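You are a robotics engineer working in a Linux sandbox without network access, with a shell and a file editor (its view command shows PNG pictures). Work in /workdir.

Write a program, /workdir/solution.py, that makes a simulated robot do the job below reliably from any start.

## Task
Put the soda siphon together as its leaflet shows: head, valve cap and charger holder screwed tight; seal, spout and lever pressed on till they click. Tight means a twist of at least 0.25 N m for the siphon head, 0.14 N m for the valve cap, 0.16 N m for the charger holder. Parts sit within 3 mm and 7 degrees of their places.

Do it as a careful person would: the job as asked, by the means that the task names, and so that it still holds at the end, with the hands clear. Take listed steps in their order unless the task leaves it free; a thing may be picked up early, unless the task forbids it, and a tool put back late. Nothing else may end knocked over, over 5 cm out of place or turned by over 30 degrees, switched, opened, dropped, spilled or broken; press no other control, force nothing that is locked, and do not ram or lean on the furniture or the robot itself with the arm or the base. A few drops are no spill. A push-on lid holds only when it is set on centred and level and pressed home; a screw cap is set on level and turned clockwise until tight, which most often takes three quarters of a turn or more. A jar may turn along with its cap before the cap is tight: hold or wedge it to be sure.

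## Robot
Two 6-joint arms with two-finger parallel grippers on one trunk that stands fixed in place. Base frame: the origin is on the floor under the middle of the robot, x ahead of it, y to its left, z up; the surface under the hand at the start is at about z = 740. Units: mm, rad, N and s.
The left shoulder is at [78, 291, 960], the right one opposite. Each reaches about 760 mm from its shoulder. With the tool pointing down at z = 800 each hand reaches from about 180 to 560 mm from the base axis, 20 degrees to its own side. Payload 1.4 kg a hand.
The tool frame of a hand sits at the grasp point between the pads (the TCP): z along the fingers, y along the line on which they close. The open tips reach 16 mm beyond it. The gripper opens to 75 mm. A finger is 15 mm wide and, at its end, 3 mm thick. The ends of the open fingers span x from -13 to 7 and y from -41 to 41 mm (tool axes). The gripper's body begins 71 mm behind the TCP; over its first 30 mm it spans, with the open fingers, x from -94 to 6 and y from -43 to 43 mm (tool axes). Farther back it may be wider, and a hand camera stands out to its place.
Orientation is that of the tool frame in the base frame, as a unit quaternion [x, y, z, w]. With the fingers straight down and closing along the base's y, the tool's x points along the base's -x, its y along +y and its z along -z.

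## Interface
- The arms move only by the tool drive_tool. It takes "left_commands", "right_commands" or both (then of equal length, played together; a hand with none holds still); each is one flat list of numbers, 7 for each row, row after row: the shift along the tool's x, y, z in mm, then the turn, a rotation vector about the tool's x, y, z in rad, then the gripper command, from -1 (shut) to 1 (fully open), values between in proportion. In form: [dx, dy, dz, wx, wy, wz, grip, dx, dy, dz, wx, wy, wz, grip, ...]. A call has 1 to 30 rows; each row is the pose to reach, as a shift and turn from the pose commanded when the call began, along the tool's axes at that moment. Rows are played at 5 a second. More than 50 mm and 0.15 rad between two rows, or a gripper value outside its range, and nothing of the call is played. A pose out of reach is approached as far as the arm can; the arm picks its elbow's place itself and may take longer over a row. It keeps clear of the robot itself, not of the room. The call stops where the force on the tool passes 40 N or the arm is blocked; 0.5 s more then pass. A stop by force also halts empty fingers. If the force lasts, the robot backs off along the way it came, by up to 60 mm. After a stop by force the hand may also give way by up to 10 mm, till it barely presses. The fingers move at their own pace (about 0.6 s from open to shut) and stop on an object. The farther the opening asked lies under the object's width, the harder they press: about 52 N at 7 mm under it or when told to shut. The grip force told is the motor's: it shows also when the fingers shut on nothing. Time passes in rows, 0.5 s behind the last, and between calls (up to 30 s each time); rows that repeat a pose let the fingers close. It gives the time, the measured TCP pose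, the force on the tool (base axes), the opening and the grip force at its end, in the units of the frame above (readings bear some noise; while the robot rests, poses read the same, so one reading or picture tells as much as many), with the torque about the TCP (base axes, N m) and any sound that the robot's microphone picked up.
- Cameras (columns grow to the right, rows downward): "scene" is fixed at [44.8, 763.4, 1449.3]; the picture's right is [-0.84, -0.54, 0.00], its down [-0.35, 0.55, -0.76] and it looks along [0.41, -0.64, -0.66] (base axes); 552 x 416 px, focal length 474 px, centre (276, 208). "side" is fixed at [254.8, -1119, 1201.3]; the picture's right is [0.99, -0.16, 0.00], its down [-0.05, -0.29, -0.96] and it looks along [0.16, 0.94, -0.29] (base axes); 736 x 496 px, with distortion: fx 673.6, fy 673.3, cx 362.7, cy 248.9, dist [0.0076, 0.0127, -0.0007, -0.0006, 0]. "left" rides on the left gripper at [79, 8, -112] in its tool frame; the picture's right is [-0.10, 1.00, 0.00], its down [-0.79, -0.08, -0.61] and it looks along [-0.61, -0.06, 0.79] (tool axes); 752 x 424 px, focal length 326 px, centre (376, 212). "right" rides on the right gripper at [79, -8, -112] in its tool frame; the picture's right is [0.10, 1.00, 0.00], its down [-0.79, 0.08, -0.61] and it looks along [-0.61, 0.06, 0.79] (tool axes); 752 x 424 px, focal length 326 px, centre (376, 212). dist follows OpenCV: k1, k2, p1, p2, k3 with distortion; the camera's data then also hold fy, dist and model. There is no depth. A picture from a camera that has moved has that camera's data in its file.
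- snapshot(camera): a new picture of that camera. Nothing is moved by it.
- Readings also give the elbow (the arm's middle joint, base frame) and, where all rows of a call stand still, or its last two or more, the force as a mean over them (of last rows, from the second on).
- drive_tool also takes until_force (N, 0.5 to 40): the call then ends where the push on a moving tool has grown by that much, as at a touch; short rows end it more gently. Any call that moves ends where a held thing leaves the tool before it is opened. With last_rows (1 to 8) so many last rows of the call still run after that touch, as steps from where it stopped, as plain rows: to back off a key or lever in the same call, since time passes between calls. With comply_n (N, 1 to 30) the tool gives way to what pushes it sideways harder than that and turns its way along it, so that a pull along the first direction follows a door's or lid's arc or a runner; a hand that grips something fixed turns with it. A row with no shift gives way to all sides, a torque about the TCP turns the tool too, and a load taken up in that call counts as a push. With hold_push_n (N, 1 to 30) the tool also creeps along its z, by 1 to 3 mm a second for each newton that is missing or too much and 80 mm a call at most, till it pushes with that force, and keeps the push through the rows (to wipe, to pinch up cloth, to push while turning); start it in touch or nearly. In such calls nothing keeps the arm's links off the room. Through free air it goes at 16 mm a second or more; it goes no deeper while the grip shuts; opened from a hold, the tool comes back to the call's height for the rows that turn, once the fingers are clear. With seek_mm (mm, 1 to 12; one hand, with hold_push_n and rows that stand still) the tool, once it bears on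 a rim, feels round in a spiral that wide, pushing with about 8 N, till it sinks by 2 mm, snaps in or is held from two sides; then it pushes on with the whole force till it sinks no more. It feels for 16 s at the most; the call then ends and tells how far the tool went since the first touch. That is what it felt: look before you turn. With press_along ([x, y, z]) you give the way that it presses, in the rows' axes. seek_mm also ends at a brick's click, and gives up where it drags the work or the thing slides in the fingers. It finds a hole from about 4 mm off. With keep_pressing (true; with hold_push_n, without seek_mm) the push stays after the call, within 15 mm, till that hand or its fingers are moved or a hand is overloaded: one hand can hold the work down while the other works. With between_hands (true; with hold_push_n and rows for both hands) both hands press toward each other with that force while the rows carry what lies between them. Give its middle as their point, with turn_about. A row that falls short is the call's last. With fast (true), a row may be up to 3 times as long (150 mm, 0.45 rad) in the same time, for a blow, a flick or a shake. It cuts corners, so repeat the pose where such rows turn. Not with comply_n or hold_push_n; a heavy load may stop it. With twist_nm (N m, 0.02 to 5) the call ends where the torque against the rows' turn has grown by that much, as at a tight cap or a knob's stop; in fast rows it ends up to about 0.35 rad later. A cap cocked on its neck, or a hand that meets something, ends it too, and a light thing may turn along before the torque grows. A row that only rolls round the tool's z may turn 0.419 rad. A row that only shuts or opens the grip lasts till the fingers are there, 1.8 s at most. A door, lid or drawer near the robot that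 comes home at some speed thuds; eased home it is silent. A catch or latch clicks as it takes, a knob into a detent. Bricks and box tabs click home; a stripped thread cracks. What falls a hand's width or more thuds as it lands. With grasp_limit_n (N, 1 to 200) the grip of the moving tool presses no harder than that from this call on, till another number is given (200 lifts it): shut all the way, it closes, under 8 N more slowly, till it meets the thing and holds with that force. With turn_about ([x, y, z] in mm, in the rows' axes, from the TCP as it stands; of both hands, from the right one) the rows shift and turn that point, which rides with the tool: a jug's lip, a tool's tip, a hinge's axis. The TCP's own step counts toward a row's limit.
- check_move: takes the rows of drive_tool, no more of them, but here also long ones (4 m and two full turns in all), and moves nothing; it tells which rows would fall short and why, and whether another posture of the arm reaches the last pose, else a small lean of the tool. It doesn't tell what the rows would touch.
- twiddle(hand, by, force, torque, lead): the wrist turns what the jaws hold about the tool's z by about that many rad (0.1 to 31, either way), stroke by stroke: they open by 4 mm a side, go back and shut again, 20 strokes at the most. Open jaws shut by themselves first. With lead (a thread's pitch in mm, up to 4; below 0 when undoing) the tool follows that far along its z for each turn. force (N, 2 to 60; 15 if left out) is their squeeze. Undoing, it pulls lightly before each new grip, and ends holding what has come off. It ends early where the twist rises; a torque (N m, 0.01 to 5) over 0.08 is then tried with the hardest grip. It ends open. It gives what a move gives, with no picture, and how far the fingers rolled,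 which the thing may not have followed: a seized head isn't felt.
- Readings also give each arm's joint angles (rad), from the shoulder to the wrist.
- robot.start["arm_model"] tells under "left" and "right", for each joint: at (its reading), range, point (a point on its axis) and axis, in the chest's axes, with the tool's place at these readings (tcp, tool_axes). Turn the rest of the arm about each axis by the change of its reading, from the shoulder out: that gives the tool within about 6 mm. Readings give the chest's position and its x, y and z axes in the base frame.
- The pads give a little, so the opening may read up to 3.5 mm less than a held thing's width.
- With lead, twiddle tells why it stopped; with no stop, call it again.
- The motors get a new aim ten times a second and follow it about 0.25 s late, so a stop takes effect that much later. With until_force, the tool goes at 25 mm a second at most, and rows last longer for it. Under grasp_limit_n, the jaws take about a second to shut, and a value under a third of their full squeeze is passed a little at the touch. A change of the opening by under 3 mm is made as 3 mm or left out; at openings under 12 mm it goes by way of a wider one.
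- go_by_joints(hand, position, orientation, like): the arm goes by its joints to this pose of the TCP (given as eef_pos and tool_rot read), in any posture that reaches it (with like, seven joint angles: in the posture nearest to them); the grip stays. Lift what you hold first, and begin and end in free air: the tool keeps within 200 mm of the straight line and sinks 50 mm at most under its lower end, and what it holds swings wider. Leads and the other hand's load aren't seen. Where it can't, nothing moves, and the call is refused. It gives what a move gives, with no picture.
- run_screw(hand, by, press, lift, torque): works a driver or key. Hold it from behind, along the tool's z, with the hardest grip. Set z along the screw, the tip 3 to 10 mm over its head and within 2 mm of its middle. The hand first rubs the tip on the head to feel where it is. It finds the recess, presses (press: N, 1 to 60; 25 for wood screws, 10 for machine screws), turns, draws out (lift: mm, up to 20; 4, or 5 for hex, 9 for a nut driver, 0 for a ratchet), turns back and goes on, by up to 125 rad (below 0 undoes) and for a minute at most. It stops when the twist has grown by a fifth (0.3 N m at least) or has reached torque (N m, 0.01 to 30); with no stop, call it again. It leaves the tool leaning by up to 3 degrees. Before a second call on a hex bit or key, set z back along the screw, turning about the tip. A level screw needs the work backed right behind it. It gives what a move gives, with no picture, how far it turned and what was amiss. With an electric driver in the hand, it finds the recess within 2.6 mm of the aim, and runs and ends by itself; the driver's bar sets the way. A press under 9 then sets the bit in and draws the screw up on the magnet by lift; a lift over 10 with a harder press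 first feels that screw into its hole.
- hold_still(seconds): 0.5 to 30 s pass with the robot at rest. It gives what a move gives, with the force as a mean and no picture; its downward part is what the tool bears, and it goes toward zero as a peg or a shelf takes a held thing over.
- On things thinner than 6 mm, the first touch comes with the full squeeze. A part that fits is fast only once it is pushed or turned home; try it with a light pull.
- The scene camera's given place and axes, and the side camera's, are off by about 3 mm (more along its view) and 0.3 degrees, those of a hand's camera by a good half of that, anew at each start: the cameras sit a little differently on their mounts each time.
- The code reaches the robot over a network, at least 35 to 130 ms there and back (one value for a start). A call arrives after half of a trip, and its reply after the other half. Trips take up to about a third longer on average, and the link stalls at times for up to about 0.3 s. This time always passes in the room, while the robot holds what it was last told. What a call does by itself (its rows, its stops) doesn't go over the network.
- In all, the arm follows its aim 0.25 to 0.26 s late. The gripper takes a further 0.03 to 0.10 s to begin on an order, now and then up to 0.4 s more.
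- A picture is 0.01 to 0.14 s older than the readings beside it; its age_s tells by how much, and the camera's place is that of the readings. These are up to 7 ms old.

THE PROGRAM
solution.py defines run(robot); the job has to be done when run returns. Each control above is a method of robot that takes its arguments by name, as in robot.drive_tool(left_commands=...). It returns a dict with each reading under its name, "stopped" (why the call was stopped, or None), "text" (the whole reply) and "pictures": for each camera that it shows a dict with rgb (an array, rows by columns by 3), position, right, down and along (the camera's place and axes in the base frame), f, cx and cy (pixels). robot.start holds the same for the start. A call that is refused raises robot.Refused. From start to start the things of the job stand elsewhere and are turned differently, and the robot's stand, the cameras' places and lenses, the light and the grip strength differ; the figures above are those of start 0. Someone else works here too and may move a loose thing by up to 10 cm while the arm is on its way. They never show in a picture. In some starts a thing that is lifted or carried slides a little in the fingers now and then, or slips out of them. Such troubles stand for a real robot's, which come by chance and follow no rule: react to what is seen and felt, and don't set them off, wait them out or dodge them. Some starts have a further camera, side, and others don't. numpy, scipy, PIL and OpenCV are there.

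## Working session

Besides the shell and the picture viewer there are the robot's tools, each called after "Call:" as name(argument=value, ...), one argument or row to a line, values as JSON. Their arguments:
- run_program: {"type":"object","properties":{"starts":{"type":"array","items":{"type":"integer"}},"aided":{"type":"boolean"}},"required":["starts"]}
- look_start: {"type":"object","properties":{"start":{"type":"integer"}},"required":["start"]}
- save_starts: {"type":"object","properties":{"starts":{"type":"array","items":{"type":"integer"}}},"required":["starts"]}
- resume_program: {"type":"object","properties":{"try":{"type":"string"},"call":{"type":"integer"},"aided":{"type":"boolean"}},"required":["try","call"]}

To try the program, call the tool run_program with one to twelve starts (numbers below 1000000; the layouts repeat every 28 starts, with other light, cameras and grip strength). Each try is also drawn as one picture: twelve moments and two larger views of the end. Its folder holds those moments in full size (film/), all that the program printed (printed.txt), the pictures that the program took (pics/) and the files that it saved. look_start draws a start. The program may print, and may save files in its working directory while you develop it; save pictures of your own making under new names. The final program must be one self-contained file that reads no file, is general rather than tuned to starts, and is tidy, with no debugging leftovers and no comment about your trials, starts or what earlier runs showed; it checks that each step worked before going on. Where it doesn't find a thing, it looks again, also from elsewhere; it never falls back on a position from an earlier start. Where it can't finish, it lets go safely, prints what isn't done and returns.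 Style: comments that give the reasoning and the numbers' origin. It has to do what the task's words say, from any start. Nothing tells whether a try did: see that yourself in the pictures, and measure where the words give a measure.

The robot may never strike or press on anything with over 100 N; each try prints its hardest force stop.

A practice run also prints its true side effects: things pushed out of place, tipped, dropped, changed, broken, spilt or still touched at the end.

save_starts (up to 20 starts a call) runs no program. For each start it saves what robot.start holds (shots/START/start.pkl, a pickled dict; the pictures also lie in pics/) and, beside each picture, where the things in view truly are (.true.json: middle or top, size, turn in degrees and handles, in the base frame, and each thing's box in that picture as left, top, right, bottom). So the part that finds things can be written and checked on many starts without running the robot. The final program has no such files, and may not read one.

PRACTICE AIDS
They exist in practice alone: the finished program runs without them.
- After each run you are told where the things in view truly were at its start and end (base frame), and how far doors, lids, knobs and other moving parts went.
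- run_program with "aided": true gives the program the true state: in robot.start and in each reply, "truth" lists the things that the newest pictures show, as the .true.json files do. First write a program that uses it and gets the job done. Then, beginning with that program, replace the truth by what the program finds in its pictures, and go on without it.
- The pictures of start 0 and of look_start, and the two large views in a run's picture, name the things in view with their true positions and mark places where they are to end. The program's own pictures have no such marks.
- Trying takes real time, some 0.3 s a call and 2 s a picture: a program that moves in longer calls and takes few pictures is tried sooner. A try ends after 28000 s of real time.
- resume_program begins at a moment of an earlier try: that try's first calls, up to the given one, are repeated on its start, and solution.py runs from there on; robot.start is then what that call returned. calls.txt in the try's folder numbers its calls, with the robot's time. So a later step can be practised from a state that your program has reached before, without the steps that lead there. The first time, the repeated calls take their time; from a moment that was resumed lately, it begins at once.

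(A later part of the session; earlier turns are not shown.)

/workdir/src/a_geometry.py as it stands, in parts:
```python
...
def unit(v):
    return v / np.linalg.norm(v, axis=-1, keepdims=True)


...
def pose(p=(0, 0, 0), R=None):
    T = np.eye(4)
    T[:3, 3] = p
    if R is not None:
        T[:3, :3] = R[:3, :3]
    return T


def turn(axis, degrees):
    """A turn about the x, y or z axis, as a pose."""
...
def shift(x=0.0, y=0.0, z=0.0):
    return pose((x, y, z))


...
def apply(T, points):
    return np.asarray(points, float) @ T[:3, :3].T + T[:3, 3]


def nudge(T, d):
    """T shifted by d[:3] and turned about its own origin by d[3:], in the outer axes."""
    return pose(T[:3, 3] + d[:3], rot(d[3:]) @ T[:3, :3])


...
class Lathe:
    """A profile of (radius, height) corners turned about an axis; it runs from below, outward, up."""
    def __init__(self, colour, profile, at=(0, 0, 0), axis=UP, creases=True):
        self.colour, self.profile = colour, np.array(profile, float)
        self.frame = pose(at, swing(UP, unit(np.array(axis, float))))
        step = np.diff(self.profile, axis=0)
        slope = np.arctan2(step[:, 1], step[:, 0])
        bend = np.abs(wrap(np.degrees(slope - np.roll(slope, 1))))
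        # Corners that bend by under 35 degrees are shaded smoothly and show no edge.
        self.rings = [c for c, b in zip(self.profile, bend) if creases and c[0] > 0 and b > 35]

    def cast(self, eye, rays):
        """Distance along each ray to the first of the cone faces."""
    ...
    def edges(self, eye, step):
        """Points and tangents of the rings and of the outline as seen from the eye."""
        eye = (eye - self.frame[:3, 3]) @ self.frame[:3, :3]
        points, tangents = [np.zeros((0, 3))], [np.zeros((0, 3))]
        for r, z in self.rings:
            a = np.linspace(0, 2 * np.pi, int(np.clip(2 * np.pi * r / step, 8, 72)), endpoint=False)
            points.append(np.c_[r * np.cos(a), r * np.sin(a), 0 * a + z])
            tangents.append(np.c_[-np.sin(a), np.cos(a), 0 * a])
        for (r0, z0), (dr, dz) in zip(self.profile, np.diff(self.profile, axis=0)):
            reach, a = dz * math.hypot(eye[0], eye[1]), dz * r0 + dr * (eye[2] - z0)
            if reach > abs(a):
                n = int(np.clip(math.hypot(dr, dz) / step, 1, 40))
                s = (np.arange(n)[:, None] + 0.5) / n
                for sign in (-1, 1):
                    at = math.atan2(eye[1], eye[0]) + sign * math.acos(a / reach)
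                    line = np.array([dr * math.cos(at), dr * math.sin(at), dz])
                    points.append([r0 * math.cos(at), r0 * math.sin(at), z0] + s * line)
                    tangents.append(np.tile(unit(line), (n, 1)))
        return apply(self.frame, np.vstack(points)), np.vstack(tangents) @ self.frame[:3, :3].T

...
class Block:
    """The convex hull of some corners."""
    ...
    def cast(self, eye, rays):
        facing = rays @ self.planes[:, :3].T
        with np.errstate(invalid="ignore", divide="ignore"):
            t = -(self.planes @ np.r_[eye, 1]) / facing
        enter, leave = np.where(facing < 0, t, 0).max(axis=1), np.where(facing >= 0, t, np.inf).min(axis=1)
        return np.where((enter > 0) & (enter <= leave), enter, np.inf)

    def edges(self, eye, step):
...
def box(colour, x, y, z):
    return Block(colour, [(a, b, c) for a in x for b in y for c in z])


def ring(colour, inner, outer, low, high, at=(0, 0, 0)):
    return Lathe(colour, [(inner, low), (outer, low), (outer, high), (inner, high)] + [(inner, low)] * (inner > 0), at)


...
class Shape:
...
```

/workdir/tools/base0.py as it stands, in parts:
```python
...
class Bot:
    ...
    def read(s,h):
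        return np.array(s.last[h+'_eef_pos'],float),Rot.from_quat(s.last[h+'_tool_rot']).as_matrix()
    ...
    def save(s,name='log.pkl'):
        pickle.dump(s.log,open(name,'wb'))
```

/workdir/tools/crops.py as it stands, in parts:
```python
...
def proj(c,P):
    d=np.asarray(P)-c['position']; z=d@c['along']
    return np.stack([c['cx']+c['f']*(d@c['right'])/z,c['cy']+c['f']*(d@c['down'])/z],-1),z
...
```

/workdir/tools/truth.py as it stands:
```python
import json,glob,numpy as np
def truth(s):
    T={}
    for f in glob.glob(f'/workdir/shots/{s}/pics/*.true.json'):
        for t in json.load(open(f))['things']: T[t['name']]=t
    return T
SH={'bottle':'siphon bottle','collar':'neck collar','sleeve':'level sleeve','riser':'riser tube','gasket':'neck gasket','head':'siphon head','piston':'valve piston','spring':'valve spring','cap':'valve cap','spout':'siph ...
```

```bash
cd /workdir; cat > src/b_parts.py <<'E'


# ---------------------------------------------------------------------------
# The parts. Each is drawn upright as it is fitted, its origin at the middle of its lower end.
# Sizes (mm) were measured by fitting these outlines to close pictures from several sides.
# ---------------------------------------------------------------------------

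NOTHING, BLUE, RED, ORANGE, YELLOW, BRASS, GREEN, BLACK, WHITE, SLATE, METAL, WOOD, ROBOT = range(13)


def tube(colour, radius, a, b):
    """A round rod from a to b."""
    length = math.dist(a, b)
    return Lathe(colour, [(0, 0), (radius, 0), (radius, length), (0, length)], a, np.subtract(b, a), creases=False)
E
cat > tools/pshapes.py <<'E'
# parametric shapes for offline fitting
exec(open('/workdir/src/a_geometry.py').read()); exec(open('/workdir/src/b_parts.py').read())
def S(*s): return Shape(*s,step=12.)
def collar(ri=18.2,ro=28,h=9): return S(ring(BLUE,ri,ro,0,h))
def gasket(ri=6,ro=17,h=6): return S(ring(RED,ri,ro,0,h))
def seal(ri=4.3,ro=9.5,h=10): return S(ring(ORANGE,ri,ro,0,h))
def cap(ri=3.2,ro=15.7,h=15,t=2.5,rb=12.): return S(Lathe(BLACK,[(rb,0),(ro,0),(ro,h),(ri,h),(ri,h-t),(rb,h-t),(rb,0)]))
def piston(r=6.5,h=7,rs=2.5,H=36): return S(Lathe(BRASS,[(0,0),(r,0),(r,h),(rs,h),(rs,H),(0,H)]))
def spring(ri=4.4,ro=6,h=13): return S(ring(METAL,ri,ro,0,h))
def sleeve(ri=9,ro=12,rf=17.5,t=3,H=59): return S(Lathe(WHITE,[(ri,0),(ro,0),(ro,H-t),(rf,H-t),(rf,H),(ri,H),(ri,0)]))
def charger(rn=4.3,hn=9,hs=16,r=9,ht=56,r2=7.3,h2=61.5,rt=4,H=64): return S(Lathe(SLATE,[(0,0),(rn,0),(rn,hn),(r,hs),(r,ht),(r2,h2),(rt,H),(0,H)]))
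def riser(r=4,hc=158,rc=8,hf=170,rf=16,t=3,rs=4,H=180): return S(Lathe(YELLOW,[(0,0),(r,0),(r,hc),(rc,hf),(rf,hf),(rf,hf+t),(rs,hf+t),(rs,H),(0,H)]))
def holder(ri=14,rm=17,hm=13,r=14.5,ht=66,rt=10,H=73,hi=12): return S(Lathe(GREEN,[(0,H-4),(ri-3,H-4.1),(ri-3,hi),(ri,hi-.1),(ri,0),(rm,0),(rm,hm),(r,hm+.1),(r,ht),(rt,H),(0,H)]))
def bottle(rf=44.5,hf=12,r=43.5,h1=130,r2=39,h2=143,r3=29,h3=153,rn=17,hn=160,ri=13,H=185): return S(ring(BLACK,0,rf,0,hf),Lathe(METAL,[(0,1),(r,1),(r,h1),(r2,h2),(r3,h3),(rn,hn),(rn,H),(ri,H),(ri,140),(0,140)]))
def head(R=23,hb=40,rt=11,ri=7,H=62,xi=54,ro=13,rii=10,hi=49,xs=-39,ys=35,rp=3.8,hs=51,hl=51,wa=14,za=30,ws=10,wl=10,es=-48,el=45,ea=68):
    return S(Lathe(GREEN,[(0,26),(18,26),(18,0),(R,0),(R,hb),(0,hb)]),ring(BRASS,ri,rt,hb,H),ring(BRASS,rii,ro,hb,hi,(xi,0,0)),
      ring(BRASS,0,rp,hb,hs,(xs,0,0)),ring(BRASS,0,rp,hb,hl,(0,ys,0)),
      box(GREEN,(10,ea),(-wa,wa),(za,hb-.05)),box(GREEN,(es,-10),(-ws,ws),(za,hb-.05)),box(GREEN,(-wl,wl),(10,el),(za,hb-.05)))
def lever(r=8,H=44,ri=4.2,z0=38,z1=44,w0=8,w1=10.5,L=78,z2=38,z3=44):
    return S(Lathe(BLACK,[(0,14),(ri,14),(ri,0),(r,0),(r,H),(0,H)]),Block(BLACK,[(0,s*w0,z) for s in(-1,1) for z in(z0,z1)]+[(L,s*w1,z) for s in(-1,1) for z in(z2,z3)]))
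def spout(r=8,h=20,rt=4.5,ri=4.2,z1=27,x2=6,z2=33,x3=33,z3=31,x4=47,z4=12):
    P=[(0,0,h),(0,0,z1),(x2,0,z2),(x3,0,z3),(x4,0,z4)]
    return S(Lathe(METAL,[(0,14),(ri,14),(ri,0),(r,0),(r,h),(0,h)]),*[tube(METAL,rt,a,b) for a,b in zip(P,P[1:])])
E
cat > tools/fit0.py <<'E'
exec(open('/workdir/tools/pshapes.py').read())
import pickle,inspect,sys
from PIL import Image
from truth import SH
np.set_printoptions(precision=2,suppress=True,linewidth=200)
class View:
    def __init__(s,c):
        s.rgb=c['rgb']; s.T=pose(c['position'],np.c_[c['right'],c['down'],c['along']])
        u,_,vt=np.linalg.svd(s.T[:3,:3]); s.T[:3,:3]=u@vt
        s.f=c['f']; s.c=np.array([c['cx']-.5,c['cy']-.5]); s.im=cv2.GaussianBlur(c['rgb'].astype(np.float32),(0,0),0.6)
    def project(s,P):
        q=(P-s.T[:3,3])@s.T[:3,:3]; return s.c+s.f*q[...,:2]/q[...,2:]
    def rays(s,uv): return unit(np.c_[(uv-s.c)/s.f,np.ones(len(uv))])@s.T[:3,:3].T
def outline(v,shape,T,step=None,others=()):
    eye=v.T[:3,3]
    P,t=shape.edges(T,eye,step); W=apply(T,P); uv=v.project(W); d=v.project(W+0.1*t@T[:3,:3].T)-uv
    n=unit(np.c_[-d[:,1],d[:,0]]+1e-12)
    dep,_=cast([(shape,T),*others],eye,unit(W-eye))
    ok=(dep>np.linalg.norm(W-eye,axis=1)-0.3)&(uv>3).all(1)&(uv<np.array(v.rgb.shape[1::-1])-4).all(1)
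    return P,uv,n,ok
def seek(v,uv,n,K):
    s=np.arange(-K-1,K+1.01,0.5); t=np.c_[-n[:,1],n[:,0]]
    pr=0
    for k in (-1,0,1):
        q=(uv[:,None]+k*t[:,None]+s[:,None]*n[:,None]).astype(np.float32); pr=pr+cv2.remap(v.im,q[...,0],q[...,1],cv2.INTER_LINEAR)/3
    g=pr[:,2:]-pr[:,:-2]; g=np.sqrt((g.mean(2)**2)+4*g.var(2)); s=s[1:-1]
    lum=pr.mean((1,2))[:,None]+30
    pk=(g[:,1:-1]>=g[:,2:])&(g[:,1:-1]>g[:,:-2])
    sc=np.where(pk,np.sqrt(g[:,1:-1]/lum)*np.exp(-.5*(s[1:-1]/(K*.7))**2),0); i=sc.argmax(1)+1; r=np.arange(len(i))
    a,b,c=g[r,i-1],g[r,i],g[r,i+1]
    off=s[i]+0.25*(a-c)/np.minimum(a-2*b+c,-1e-6)
    w=np.clip((b/lum[:,0]-0.015)/0.06,0,1)*(sc.max(1)>0)
    return np.where(w>0,off,0),w
def search(v,uv,n,R):
    gx=cv2.Sobel(v.im,cv2.CV_32F,1,0)/8; gy=cv2.Sobel(v.im,cv2.CV_32F,0,1)/8; lum=cv2.blur(v.im.mean(2),(7,7))+30
    gx=np.pad(gx/lum[...,None],((R,R),(R,R),(0,0)));gy=np.pad(gy/lum[...,None],((R,R),(R,R),(0,0)))
    acc=0
    for (u,w),m in zip(np.round(uv).astype(int),n):
        g=gx[w:w+2*R+1,u:u+2*R+1]*m[0]+gy[w:w+2*R+1,u:u+2*R+1]*m[1]; g=np.sqrt(g.mean(2)**2+4*g.var(2)); acc=acc+g/(g+.04)
    acc=cv2.GaussianBlur(acc,(0,0),1.)
    j,i=np.unravel_index(acc.argmax(),acc.shape); return np.array([i-R,j-R])
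def draw(v,items,size=300,box=None):
    uv=np.vstack([u for u,_ in items]); c=(uv.min(0)+uv.max(0))/2; k=size/((uv.max(0)-uv.min(0)).max()+14)
    M=np.array([[-k,0,size/2+k*c[0]],[0,-k,size/2+k*c[1]]]); im=cv2.warpAffine(v.rgb,M,(size,size),flags=cv2.INTER_CUBIC); im=(255*(im/255.)**.7).astype(np.uint8)
    for u,col in items:
        for p in u@M[:,:2].T+M[:,2]: cv2.circle(im,(int(p[0]*16),int(p[1]*16)),12,col,-1,cv2.LINE_AA,4)
    return im
def tile(ims,out,cols=6):
    ims=list(ims)
    while len(ims)%cols: ims.append(ims[0]*0)
    Image.fromarray(np.vstack([np.hstack(ims[i:i+cols]) for i in range(0,len(ims),cols)])).save(out)
def true_pose(n,t):
    c=np.array(t['centre'],float); R=turn('z',t['yaw'])
    if n=='head': return pose(c)@R@shift(-10,-11,-31)
    if t['tilt']<5: return pose(c)@R@shift(0,0,-t['size'][2]/2)
    return None
E
python3 - <<'E'
import sys; sys.path.insert(0,'/workdir/tools')
from truth import *
import pickle
L=pickle.load(open('/workdir/runs/007_start13/log.pkl','rb'))
for t in L[14][2]['truth']: print(t)
E
```

```text
{'name': 'siphon bottle', 'centre': [512.0, -115.0, 832.0], 'size': [89.0, 89.0, 185.0], 'yaw': -107.0, 'tilt': 0, 'foot_top_z': [740.0, 925.0]}
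{'name': 'neck collar', 'centre': [464.0, 234.0, 744.0], 'size': [56.0, 56.0, 9.0], 'yaw': 60.0, 'tilt': 0, 'foot_top_z': [740.0, 749.0]}
{'name': 'level sleeve', 'centre': [307.0, 373.0, 769.0], 'size': [35.0, 35.0, 59.0], 'yaw': -75.0, 'tilt': 0, 'foot_top_z': [740.0, 799.0]}
{'name': 'riser tube', 'centre': [581.0, 161.0, 750.0], 'size': [32.0, 32.0, 180.0], 'yaw': 3.0, 'tilt': 86, 'foot_top_z': [724.0, 775.0]}
{'name': 'neck gasket', 'centre': [382.0, 479.0, 743.0], 'size': [34.0, 34.0, 6.0], 'yaw': -8.0, 'tilt': 0, 'foot_top_z': [740.0, 746.0]}
{'name': 'valve piston', 'centre': [363.0, -3.0, 758.0], 'size': [13.0, 13.0, 36.0], 'yaw': 90.0, 'tilt': 0, 'foot_top_z': [740.0, 776.0]}
{'name': 'valve spring', 'centre': [386.0, -136.0, 746.0], 'size': [12.0, 12.0, 13.0], 'yaw': -150.0, 'tilt': 0, 'foot_top_z': [740.0, 753.0]}
{'name': 'gas charger', 'centre': [380.0, 350.0, 772.0], 'size': [18.0, 18.0, 64.0], 'yaw': -60.0, 'tilt': 0, 'foot_top_z': [740.0, 804.0]}
{'name': 'siphon head', 'centre': [265.0, 173.0, 771.0], 'size': [117.0, 68.0, 62.0], 'yaw': -176.0, 'tilt': 0, 'foot_top_z': [740.0, 802.0]}
{'name': 'valve cap', 'centre': [355.0, -59.0, 747.0], 'size': [32.0, 32.0, 15.0], 'yaw': 54.0, 'tilt': 0, 'foot_top_z': [740.0, 755.0]}
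{'name': 'inlet seal', 'centre': [372.0, -220.0, 745.0], 'size': [19.0, 19.0, 10.0], 'yaw': -72.0, 'tilt': 0, 'foot_top_z': [740.0, 750.0]}
{'name': 'charger holder', 'centre': [469.0, 143.0, 756.0], 'size': [35.0, 33.0, 73.0], 'yaw': 107.0, 'tilt': 92, 'foot_top_z': [738.0, 774.0]}
{'name': 'siphon spout', 'centre': [226.0, 62.0, 747.0], 'size': [59.0, 16.0, 37.0], 'yaw': -106.0, 'tilt': 92, 'foot_top_z': [736.0, 757.0]}
{'name': 'siphon lever', 'centre': [246.0, -66.0, 749.0], 'size': [21.0, 86.0, 44.0], 'yaw': 100.0, 'tilt': 90, 'foot_top_z': [737.0, 762.0]}
{'name': 'draining block', 'centre': [476.0, 390.0, 759.0], 'size': [180.0, 56.0, 38.0], 'yaw': -90.0, 'tilt': 0, 'foot_top_z': [740.0, 778.0]}
```

```bash
cd /workdir; cat > tools/fit1.py <<'E'
exec(open('/workdir/tools/fit0.py').read())
FIX=dict(collar=['ro'],gasket=['ro'],seal=['ro'],cap=['h','t','rb'],piston=['H'],spring=['h'],sleeve=['H'],charger=['H'],riser=['H'],holder=['H','hi'],bottle=['H'],head=['H'],lever=['H'],spout=['r'])
def inits(n,t):
    c=pose(t['centre']); R=turn('z',t['yaw']); H=t['size'][2]
    if n=='head': return [c@R@shift(-10,-11,-31)]
    if n=='lever': return [c@turn('z',t['yaw']+a)@turn('x',b)@shift(-35,0,-22) for a in(0,180) for b in(90,-90)]
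    if n=='spout': return [c@turn('z',t['yaw']+a)@turn('x',b)@shift(-21.5,0,-18.5) for a in(0,180) for b in(90,-90)]
    return [c@R@turn('x',t['tilt'])@shift(0,0,-H/2)]
def load(runs,n,maxd=260):
    out=[]
    for run in runs:
        L=pickle.load(open(f'/workdir/runs/{run}/log.pkl','rb')); TT={t['name']:t for _,_,r in L for t in r['truth']}
        for tag,h,r in L:
            if SH[n] not in TT: continue
            v=View(r['pictures'][h]); t=TT[SH[n]]; q=(np.array(t['centre'])-v.T[:3,3])@v.T[:3,:3]
            if q[2]<30: continue
            u=v.project(np.array(t['centre'],float)); rad=max(t['size'])/2*v.f/q[2]*(.5 if n in('riser','bottle','head') else 1)
            lim=165 if (abs(u[0]-376)<260) else 260
            if np.linalg.norm(q)<maxd and rad*.5<u[1]<lim-rad*.6 and rad<u[0]<752-rad: out.append((v,t,run))
    return out
def fit(n,runs,maxd=260,nmax=12,skip=()):
    fn=globals()[n]; par={k:p.default for k,p in inspect.signature(fn).parameters.items()}; free=[k for k in par if k not in FIX[n]]
    obs=[o for i,o in enumerate(load(runs,n,maxd)) if i not in skip][:nmax]; sh=fn(); Ts=[]; T0=[]
    for v,t,run in obs:
        best=None
        for T in inits(n,t):
            P,uv,nn,ok=outline(v,sh,T,1.5); 
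            if ok.sum()<5: continue
            o=search(v,uv[ok],nn[ok],26); off,w=seek(v,uv[ok]+o,nn[ok],2); sc=w.mean()
            c=apply(T,sh.middle); d=np.linalg.norm(c-v.T[:3,3]); T2=pose(v.T[:3,3]+v.rays(v.project(c)[None]+o)[0]*d-c)@T
            if best is None or sc>best[0]: best=(sc,T2)
        Ts.append(best[1]); T0.append(best[1])
    p0=np.array([par[k] for k in free],float); p=p0.copy(); m=len(p); sp=sh.middle
    for it,K in enumerate([6,5,4,4,3,3,2,2,2,1.5,1.5,1.5]):
        sh=fn(**dict(zip(free,p))); sh2=[fn(**dict(zip(free,p+np.eye(m)[j]*1e-3))) for j in range(m)]
        A=np.zeros((m+6*len(obs),)*2); b=np.zeros(len(A)); res=[]
        A[:m,:m]+=np.eye(m)/(0.05 if it<2 else 1.5)**2; b[:m]+=(p0-p)/(0.05 if it<2 else 1.5)**2
        for i,(v,t,_) in enumerate(obs):
            T=Ts[i]; P,uv,nn,ok=outline(v,sh,T,1.5); off,w=seek(v,uv[ok],nn[ok],K); J=np.zeros((ok.sum(),len(A)))
            for j in range(m):
                P2,_=sh2[j].edges(T,v.T[:3,3],1.5)
                if len(P2)==len(P): J[:,j]=((v.project(apply(T,P2[ok]))-uv[ok])*nn[ok]).sum(1)/1e-3
            C=T@pose(sp)
            for j in range(6): J[:,m+6*i+j]=((v.project(apply(nudge(C,np.eye(6)[j]*1e-4)@pose(-sp),P[ok]))-uv[ok])*nn[ok]).sum(1)/1e-4
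            w=w/(1+(off/(K/4))**2)**2
            A+=J.T@(J*w[:,None]); b+=J.T@(w*off); s=slice(m+6*i,m+6*i+6); pw=1/np.array([3,3,3,.02,.02,.02])**2
            A[s,s]+=np.diag(pw); b[s]+=pw*gap(C,T0[i]@pose(sp)); res.append(np.sqrt((w*off**2).sum()/w.sum()))
        d=np.linalg.solve(A,b); p+=d[:m]
        Ts=[nudge(T@pose(sp),d[m+6*i:m+6*i+6])@pose(-sp) for i,T in enumerate(Ts)]
    sd=np.sqrt(np.diag(np.linalg.inv(A))[:m])
    print(n,len(obs),' '.join(f'{k}={x:.1f}'+('?' if s>.7 else '') for k,x,s in zip(free,p,sd)),'rms',np.array(res).mean().round(2))
    sh=fn(**dict(zip(free,p))); ims=[]
    for (v,t,_),T in zip(obs,Ts):
        P,uv,nn,ok=outline(v,sh,T,2.); ims.append(draw(v,[(uv[ok],(255,0,255))],SZ))
    return ims
SZ=250
if __name__=='__main__':
    ims=[]
    for n in sys.argv[2:]:
        r=fit(n,['005_start0','007_start13'],maxd=330 if n in('bottle','riser') else 215); ims+=r[:int(sys.argv[1])]
    tile(ims,'/workdir/view/a.png',6)
E
PYTHONPATH=tools python3 tools/fit1.py 3 collar gasket seal cap piston spring sleeve charger
```

```text
Traceback (most recent call last):
  File "/workdir/tools/fit1.py", line 1, in <module>
    exec(open('/workdir/tools/fit0.py').read())
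    ~~~~^^^^^^^^^^^^^^^^^^^^^^^^^^^^^^^^^^^^^^^
  File "<string>", line 1, in <module>
  File "<string>", line 2, in <module>
  File "<string>", line 3, in <module>
ModuleNotFoundError: No module named 'cv2'
```

View /workdir/view/a.png

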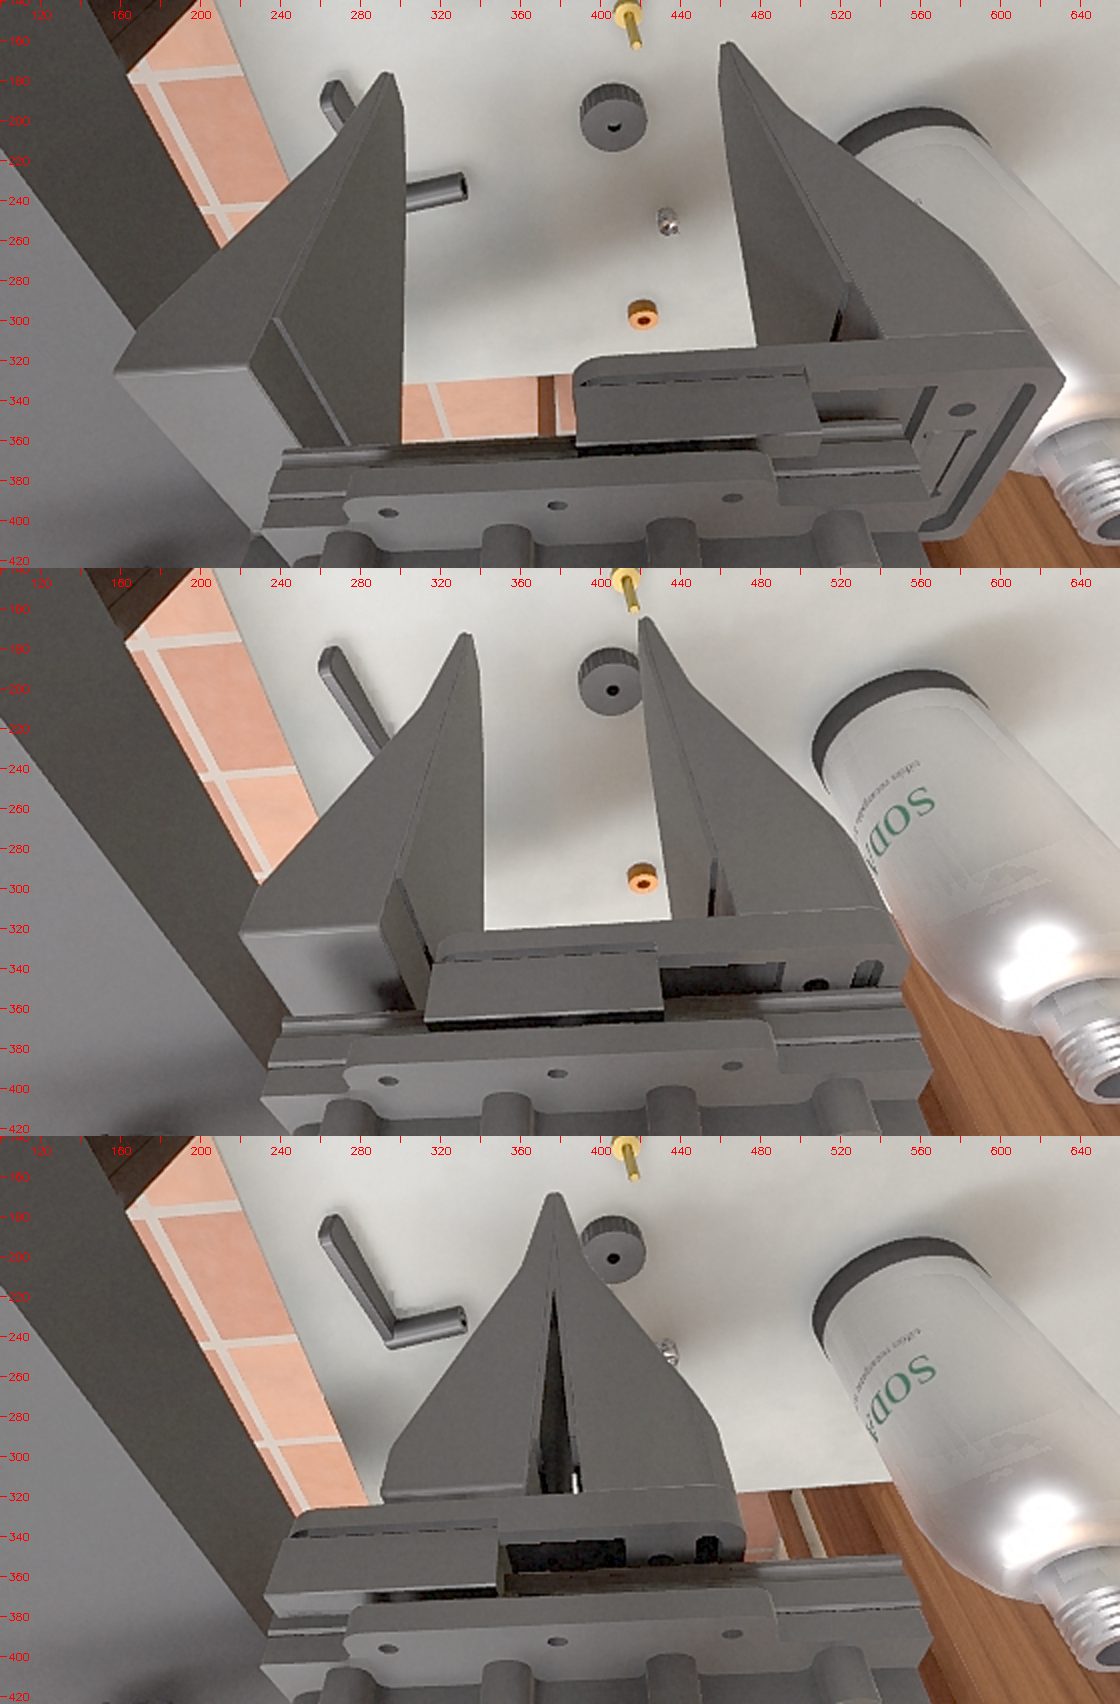

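```bash
cd /workdir; rm -f view/a.png; time python3 tools/fit1.py 3 collar gasket seal cap piston spring sleeve charger
```

```text
Traceback (most recent call last):
  File "/workdir/tools/fit1.py", line 60, in <module>
    r=fit(n,['005_start0','007_start13'],maxd=330 if n in('bottle','riser') else 215); ims+=r[:int(sys.argv[1])]
  File "/workdir/tools/fit1.py", line 35, in fit
    sh=fn(**dict(zip(free,p))); sh2=[fn(**dict(zip(free,p+np.eye(m)[j]*1e-3))) for j in range(m)]
  File "<string>", line 4, in collar
  File "<string>", line 205, in ring
TypeError: can't multiply sequence by non-int of type 'numpy.bool'

real	0m1.330s
user	0m0.969s
sys	0m0.340s
```

View /workdir/view/a.png

```text
The path /workdir/view/a.png does not exist. Please provide a valid path.
```

```bash
cd /workdir; sed -i 's/\[(inner, low)\] \* (inner > 0)/[(inner, low)] * int(inner > 0)/' src/a_geometry.py; time python3 tools/fit1.py 3 collar gasket seal cap piston spring sleeve charger
```

```text
collar 4 ri=18.6 h=8.9 rms 0.1
gasket 5 ri=5.8 h=5.9 rms 0.13
seal 8 ri=4.3 h=9.7 rms 0.17
cap 7 ri=3.3 ro=16.0 rms 0.21
piston 6 r=6.3 h=6.8 rs=2.4 rms 0.19
spring 3 ri=4.5 ro=5.5 rms 0.23
sleeve 10 ri=8.7 ro=12.2 rf=17.2 t=3.0 rms 0.18
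charger 0 rn=4.3? hn=9.0? hs=16.0? r=9.0? ht=56.0? r2=7.3? h2=61.5? rt=4.0? rms nan/workdir/tools/fit1.py:51: RuntimeWarning: Mean of empty slice.
  print(n,len(obs),' '.join(f'{k}={x:.1f}'+('?' if s>.7 else '') for k,x,s in zip(free,p,sd)),'rms',np.array(res).mean().round(2))
numpy/_core/_methods.py:144: RuntimeWarning: invalid value encountered in scalar divide
  ret = ret.dtype.type(ret / rcount)

real	0m4.914s
user	0m5.181s
sys	0m0.371s
```

View /workdir/view/a.png

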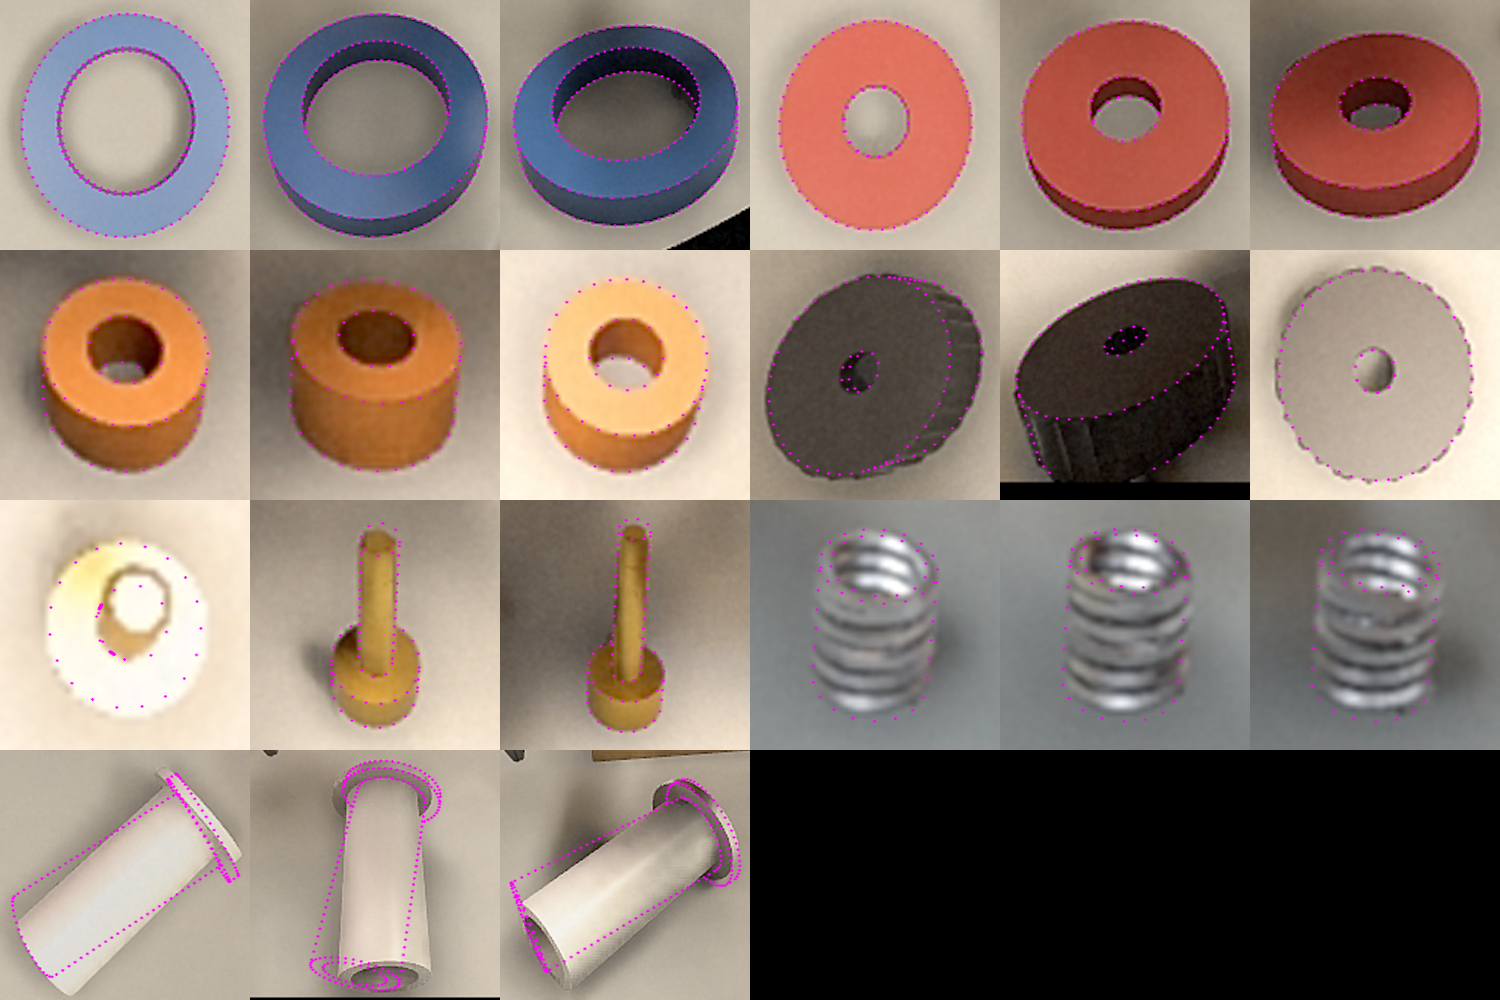

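```bash
cd /workdir; python3 - <<'E'
s=open('tools/fit1.py').read()
s=s.replace("    return [c@R@turn('x',t['tilt'])@shift(0,0,-H/2)]","    return [c@turn('z',a)@turn('x',t['tilt'])@shift(0,0,-H/2) for a in (range(0,360,5) if t['tilt']>5 else [0])]")
s=s.replace("o=search(v,uv[ok],nn[ok],26);","o=search(v,uv[ok][::2],nn[ok][::2],22);")
s=s.replace("(.5 if n in('riser','bottle','head') else 1)","(.3 if n in('riser','bottle','head','charger','lever','holder') else 1)")
s=s.replace("piston=['H']","piston=['H']")
open('tools/fit1.py','w').write(s)
s=open('tools/pshapes.py').read()
s=s.replace("def piston(r=6.5,h=7,rs=2.5,H=36): return S(Lathe(BRASS,[(0,0),(r,0),(r,h),(rs,h),(rs,H),(0,H)]))","def piston(r=6.3,h=7,rs=2.5,H=36,rt=1.7,ht=33): return S(Lathe(BRASS,[(0,0),(r,0),(r,h),(rs,h),(rs,ht),(rt,H),(0,H)]))")
open('tools/pshapes.py','w').write(s)
E
rm view/a.png; time python3 tools/fit1.py 3 sleeve charger riser holder bottle head lever spout;  python3 - <<'E'
exec(open('/workdir/tools/fit1.py').read().replace("if __name__=='__main__'","if 0").replace("import pickle,inspect,sys","").replace("exec(open","import sys;sys.path.insert(0,'/workdir/tools');exec(open"))
fit('piston',['005_start0','007_start13'])
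E
```

```text
sleeve 10 ri=8.8 ro=12.3 rf=17.4 t=3.1 rms 0.14
charger 4 rn=4.3 hn=9.6 hs=17.5 r=8.8 ht=55.6? r2=7.1 h2=61.2? rt=4.0 rms 0.15
riser 2 r=3.9 hc=158.1? rc=8.2 hf=169.7? rf=15.5 t=3.2 rs=4.0? rms 0.14
holder 5 ri=14.2 rm=17.3 hm=12.3 r=14.8 ht=68.0 rt=10.0 rms 0.2
bottle 1 rf=44.5? hf=12.0? r=43.3 h1=129.6? r2=38.5 h2=142.8? r3=29.0? h3=153.0? rn=16.9 hn=158.2 ri=12.6 rms 0.14
head 12 R=23.1 hb=40.1 rt=11.1 ri=6.6 xi=54.1 ro=12.9 rii=10.0 hi=48.9 xs=-39.1 ys=34.6 rp=4.1 hs=50.2 hl=50.1 wa=13.9 za=29.8 ws=10.6 wl=9.8 es=-46.9 el=44.8 ea=67.2 rms 0.24
lever 5 r=7.9 ri=3.8 z0=37.8 z1=43.1 w0=7.4 w1=10.1 L=77.2 z2=38.5 z3=45.1 rms 0.21
spout 5 h=20.1 rt=4.4 ri=3.8 z1=26.4 x2=5.9 z2=32.8 x3=33.5 z3=31.2 x4=46.8? z4=11.9? rms 0.23
piston 7 r=6.3 h=6.7 rs=2.4 rt=1.8 ht=32.8? rms 0.19
real	0m30.645s
user	0m37.420s
sys	0m0.244s
```

View /workdir/view/a.png

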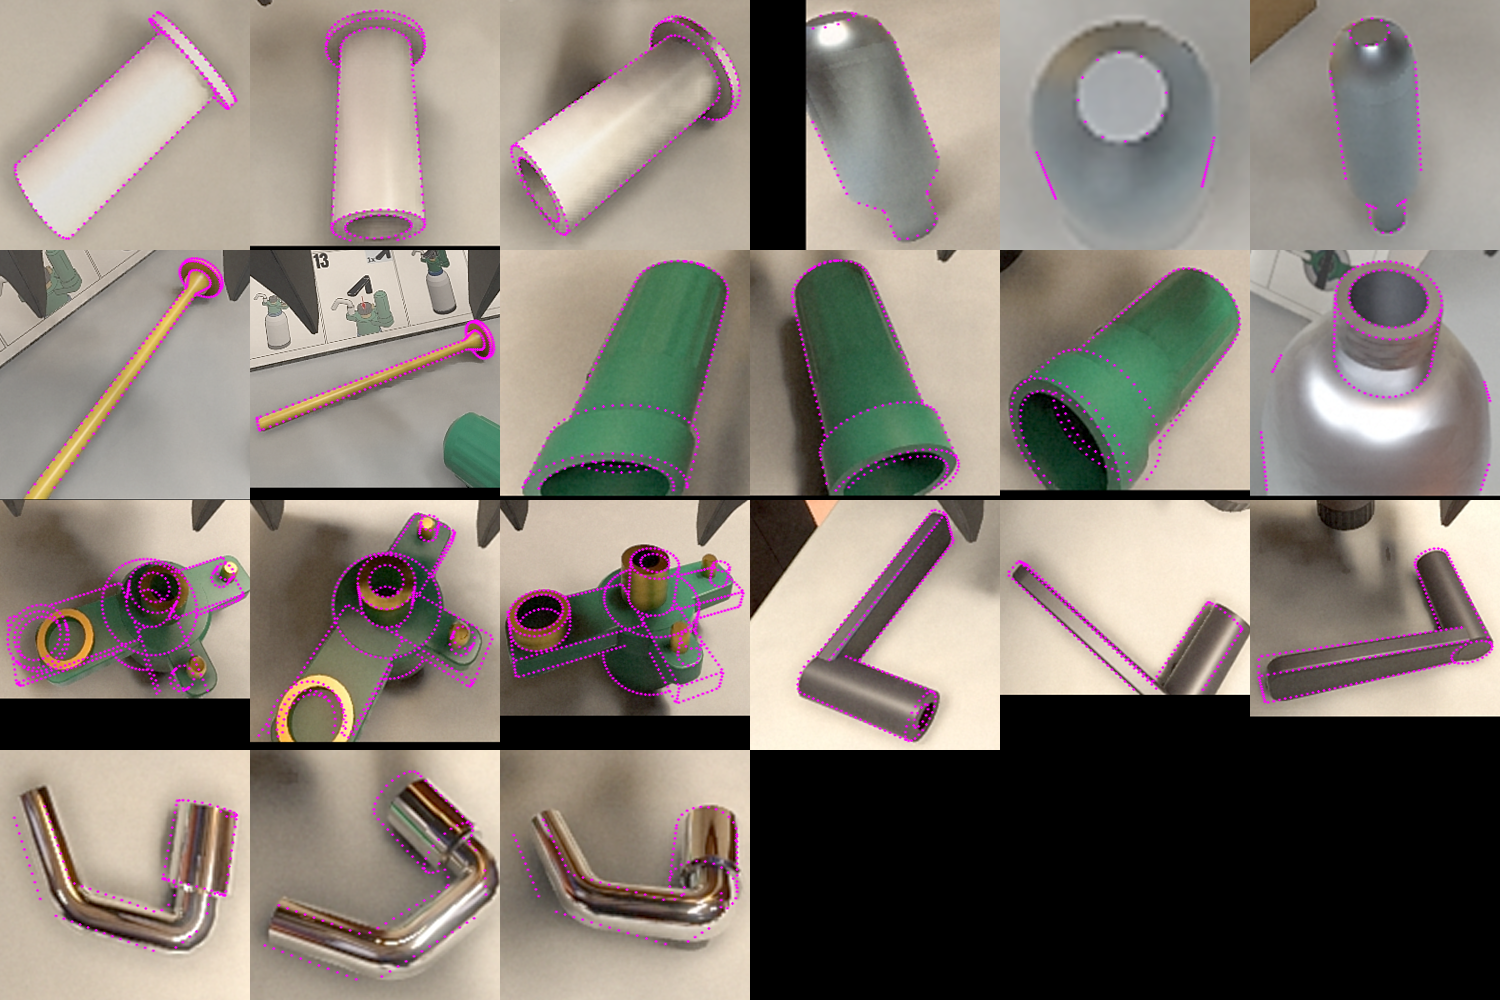

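```bash
cd /workdir; python3 - <<'E'
s=open('src/a_geometry.py').read()
s=s.replace('''        # Corners that bend by under 35 degrees are shaded smoothly and show no edge.
        self.rings = [c for c, b in zip(self.profile, bend) if creases and c[0] > 0 and b > 35]
''','''        # Corners that bend by under 50 degrees are shaded smoothly and show only in the outline.
        self.rings = [(*c, step[i - 1], step[i], creases and bend[i] > 50)
                      for i, c in enumerate(self.profile[:-1]) if c[0] > 0]
''')
s=s.replace('''        for r, z in self.rings:
            a = np.linspace(0, 2 * np.pi, int(np.clip(2 * np.pi * r / step, 8, 72)), endpoint=False)
''','''        for r, z, before, after, crease in self.rings:
            a = np.linspace(0, 2 * np.pi, int(np.clip(2 * np.pi * r / step, 8, 72)), endpoint=False)
            if not crease:
                out, up = eye[0] * np.cos(a) + eye[1] * np.sin(a) - r, eye[2] - z
                a = a[(before[1] * out - before[0] * up) * (after[1] * out - after[0] * up) < 0]
''')
open('src/a_geometry.py','w').write(s)
E
cat > tools/rect.py <<'E'
exec(open('/workdir/tools/fit0.py').read())
def rect(v,T,xr,yr,k=4):
    X,Y=np.meshgrid(np.arange(xr[0],xr[1],1/k),np.arange(yr[1],yr[0],-1/k)); P=apply(T,np.stack([X,Y,0*X],-1)); uv=v.project(P).astype(np.float32)
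    im=cv2.remap(v.rgb,uv[...,0],uv[...,1],cv2.INTER_CUBIC); im=(255*(im/255.)**.7).astype(np.uint8)
    for x in range(xr[0],xr[1],10):
        for y in range(yr[0],yr[1],10): cv2.circle(im,(int((x-xr[0])*k),int((yr[1]-y)*k)),1 if (x or y) else 3,(255,0,255),-1)
    return im
if __name__=='__main__':
    L=pickle.load(open('/workdir/runs/005_start0/log.pkl','rb')); ims=[]
    for i,c,yaw in ((0,(495,-74,782),64),(5,(495,-74,782),64),(2,(495,-74,782),64),(21,(320,-51,747),-79),(24,(320,-51,747),-79),(20,(299,-182,749),74)):
        ims.append(rect(View(L[i][2]['pictures']['right']),pose(c)@turn('z',yaw),(-70,70),(-50,50)))
    tile(ims,'/workdir/view/a.png',3)
E
python3 tools/rect.py
```

```text
(no output)
```

View /workdir/view/a.png

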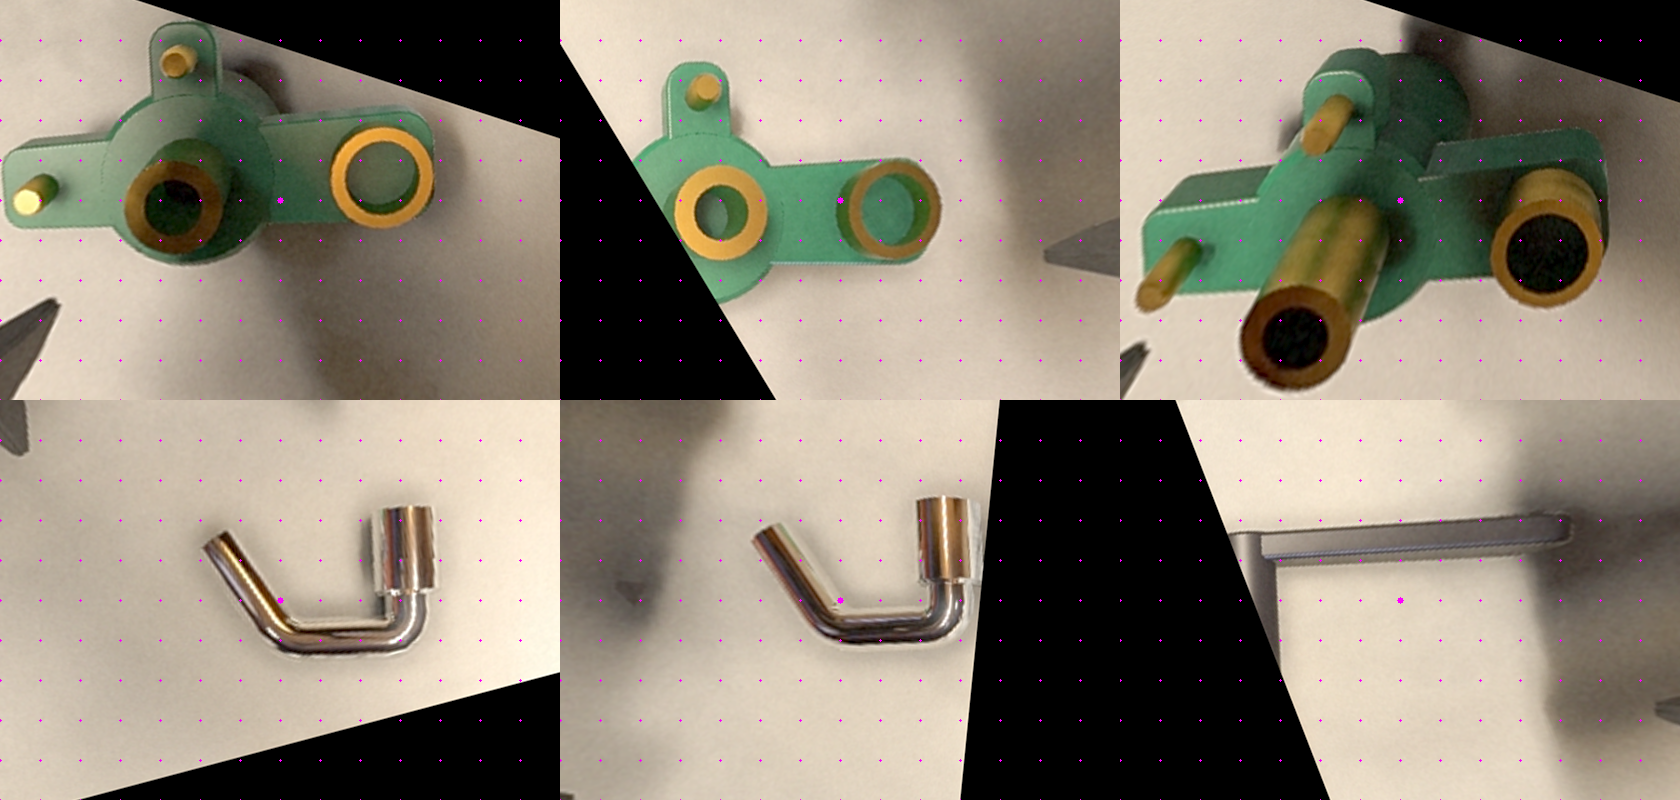

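```bash
cd /workdir; python3 - <<'E'
import re
s=open('tools/pshapes.py').read()
i=s.index('def head'); s=s[:i]+'''def slab(x0,x1,w,c,z0,z1,ax):
    pts=[(x0,-w),(x0,w)]+[(x1-np.sign(x1)*c*(1-math.cos(a)),sg*(w-c+c*math.sin(a))) for a in np.radians([0,30,60,90]) for sg in(-1,1)]
    return Block(GREEN,[((a,b,z) if ax==0 else (b,a,z)) for a,b in pts for z in(z0,z1)])
def head(R=22,hb=38,rt=11,ri=6.6,H=62,xi=50,ro=13,rii=10,hi=47,xs=-38,ys=30.5,rp=3.6,rq=2.8,hs=50,hl=50,wa=13.3,za=28,ws=10.3,wl=8.3,es=-47,el=39,ea=63,ca=7,cs=5,cl=6):
    pin=lambda h,at: Lathe(BRASS,[(0,hb),(rp,hb),(rp,h-2.5),(rq,h),(0,h)],at)
    return S(Lathe(GREEN,[(0,26),(18,26),(18,0),(R,0),(R,hb),(0,hb)]),ring(BRASS,ri,rt,hb,H),ring(BRASS,rii,ro,hb,hi,(xi,0,0)),
      pin(hs,(xs,0,0)),pin(hl,(0,ys,0)),
      slab(10,ea,wa,ca,za,hb-.05,0),slab(-10,es,ws,cs,za,hb-.05,0),slab(10,el,wl,cl,za,hb-.05,1))
def lever(r=7.5,H=44,ri=3.8,z0=37.5,z1=43.5,w0=7.,w1=10.,L=77,z2=38.,z3=44,c=4):
    return S(Lathe(BLACK,[(0,14),(ri,14),(ri,0),(r,0),(r,H),(0,H)]),Block(BLACK,[(0,s*w0,z) for s in(-1,1) for z in(z0,z1)]+[(x,s*w,z) for s in(-1,1) for z in(z2,z3) for x,w in((L-c,w1),(L,w1-c))]))
def spout(r=7.7,h=21,rt=4.4,ri=3.8,z1=27,x2=5.5,z2=32.5,x3=29,z3=32.5,x4=47.5,z4=8.5):
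    P=[(0,0,h),(0,0,z1),(x2,0,z2),(x3,0,z3),(x4,0,z4)]
    return S(Lathe(METAL,[(0,14),(ri,14),(ri,0),(r,0),(r,h),(0,h)]),*[tube(METAL,rt,a,b) for a,b in zip(P,P[1:])])
'''
open('tools/pshapes.py','w').write(s)
s=open('tools/fit1.py').read()
s=s.replace("if n=='head': return [c@R@shift(-10,-11,-31)]","if n=='head': return [c@turn('z',t['yaw']+a)@shift(-18,-5,-31+z) for a in(-3,0,3) for z in(-5,0,5)]")
s=s.replace("o=search(v,uv[ok][::2],nn[ok][::2],22);","o=search(v,uv[ok][::2],nn[ok][::2],45 if n=='head' else 26);")
s=s.replace("[6,5,4,4,3,3,2,2,2,1.5,1.5,1.5]","[6,6,6,5,5,4,4,4,3,3,3,2,2,2,1.5,1.5,1.5]")
s=s.replace("T0.append(best[1])","T0.append(best[1]); print(n,(apply(inv(pose(t['centre'])@turn('z',t['yaw'])),best[1][:3,3])).round(0),end=';') if n=='head' else 0")
open('tools/fit1.py','w').write(s)
E
rm view/a.png; time python3 tools/fit1.py 6 head lever spout
```

```text
head [-24.   3. -37.];head [-11.  -9. -28.];head [-12.  -8. -27.];head [-16.  -9. -31.];head [-20.  -9. -26.];head [-36.  -5. -29.];head [ -7. -11. -32.];head [ -9.  -9. -35.];head [ -6. -10. -29.];head [-14.  -5. -35.];head [-16.  -4. -38.];head [-14.  -5. -36.];head 12 R=23.2 hb=38.0? rt=11.2 ri=6.7 xi=51.2 ro=13.4 rii=9.9 hi=47.2 xs=-37.9 ys=32.5 rp=3.8 rq=3.1 hs=49.8 hl=50.3 wa=13.9 za=27.2 ws=11.3 wl=8.6 es=-48.6 el=40.7 ea=64.3 ca=4.8 cs=5.2 cl=6.3 rms 0.22
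lever 5 r=7.9 ri=4.1 z0=37.5 z1=43.7 w0=6.8 w1=10.1 L=77.1 z2=39.3 z3=45.2 c=3.5 rms 0.16
spout 5 h=20.1 rt=4.0 ri=4.3 z1=26.2 x2=4.9 z2=31.8 x3=29.0 z3=32.6 x4=47.0 z4=7.9 rms 0.21
real	0m44.543s
user	1m2.027s
sys	0m0.259s
```

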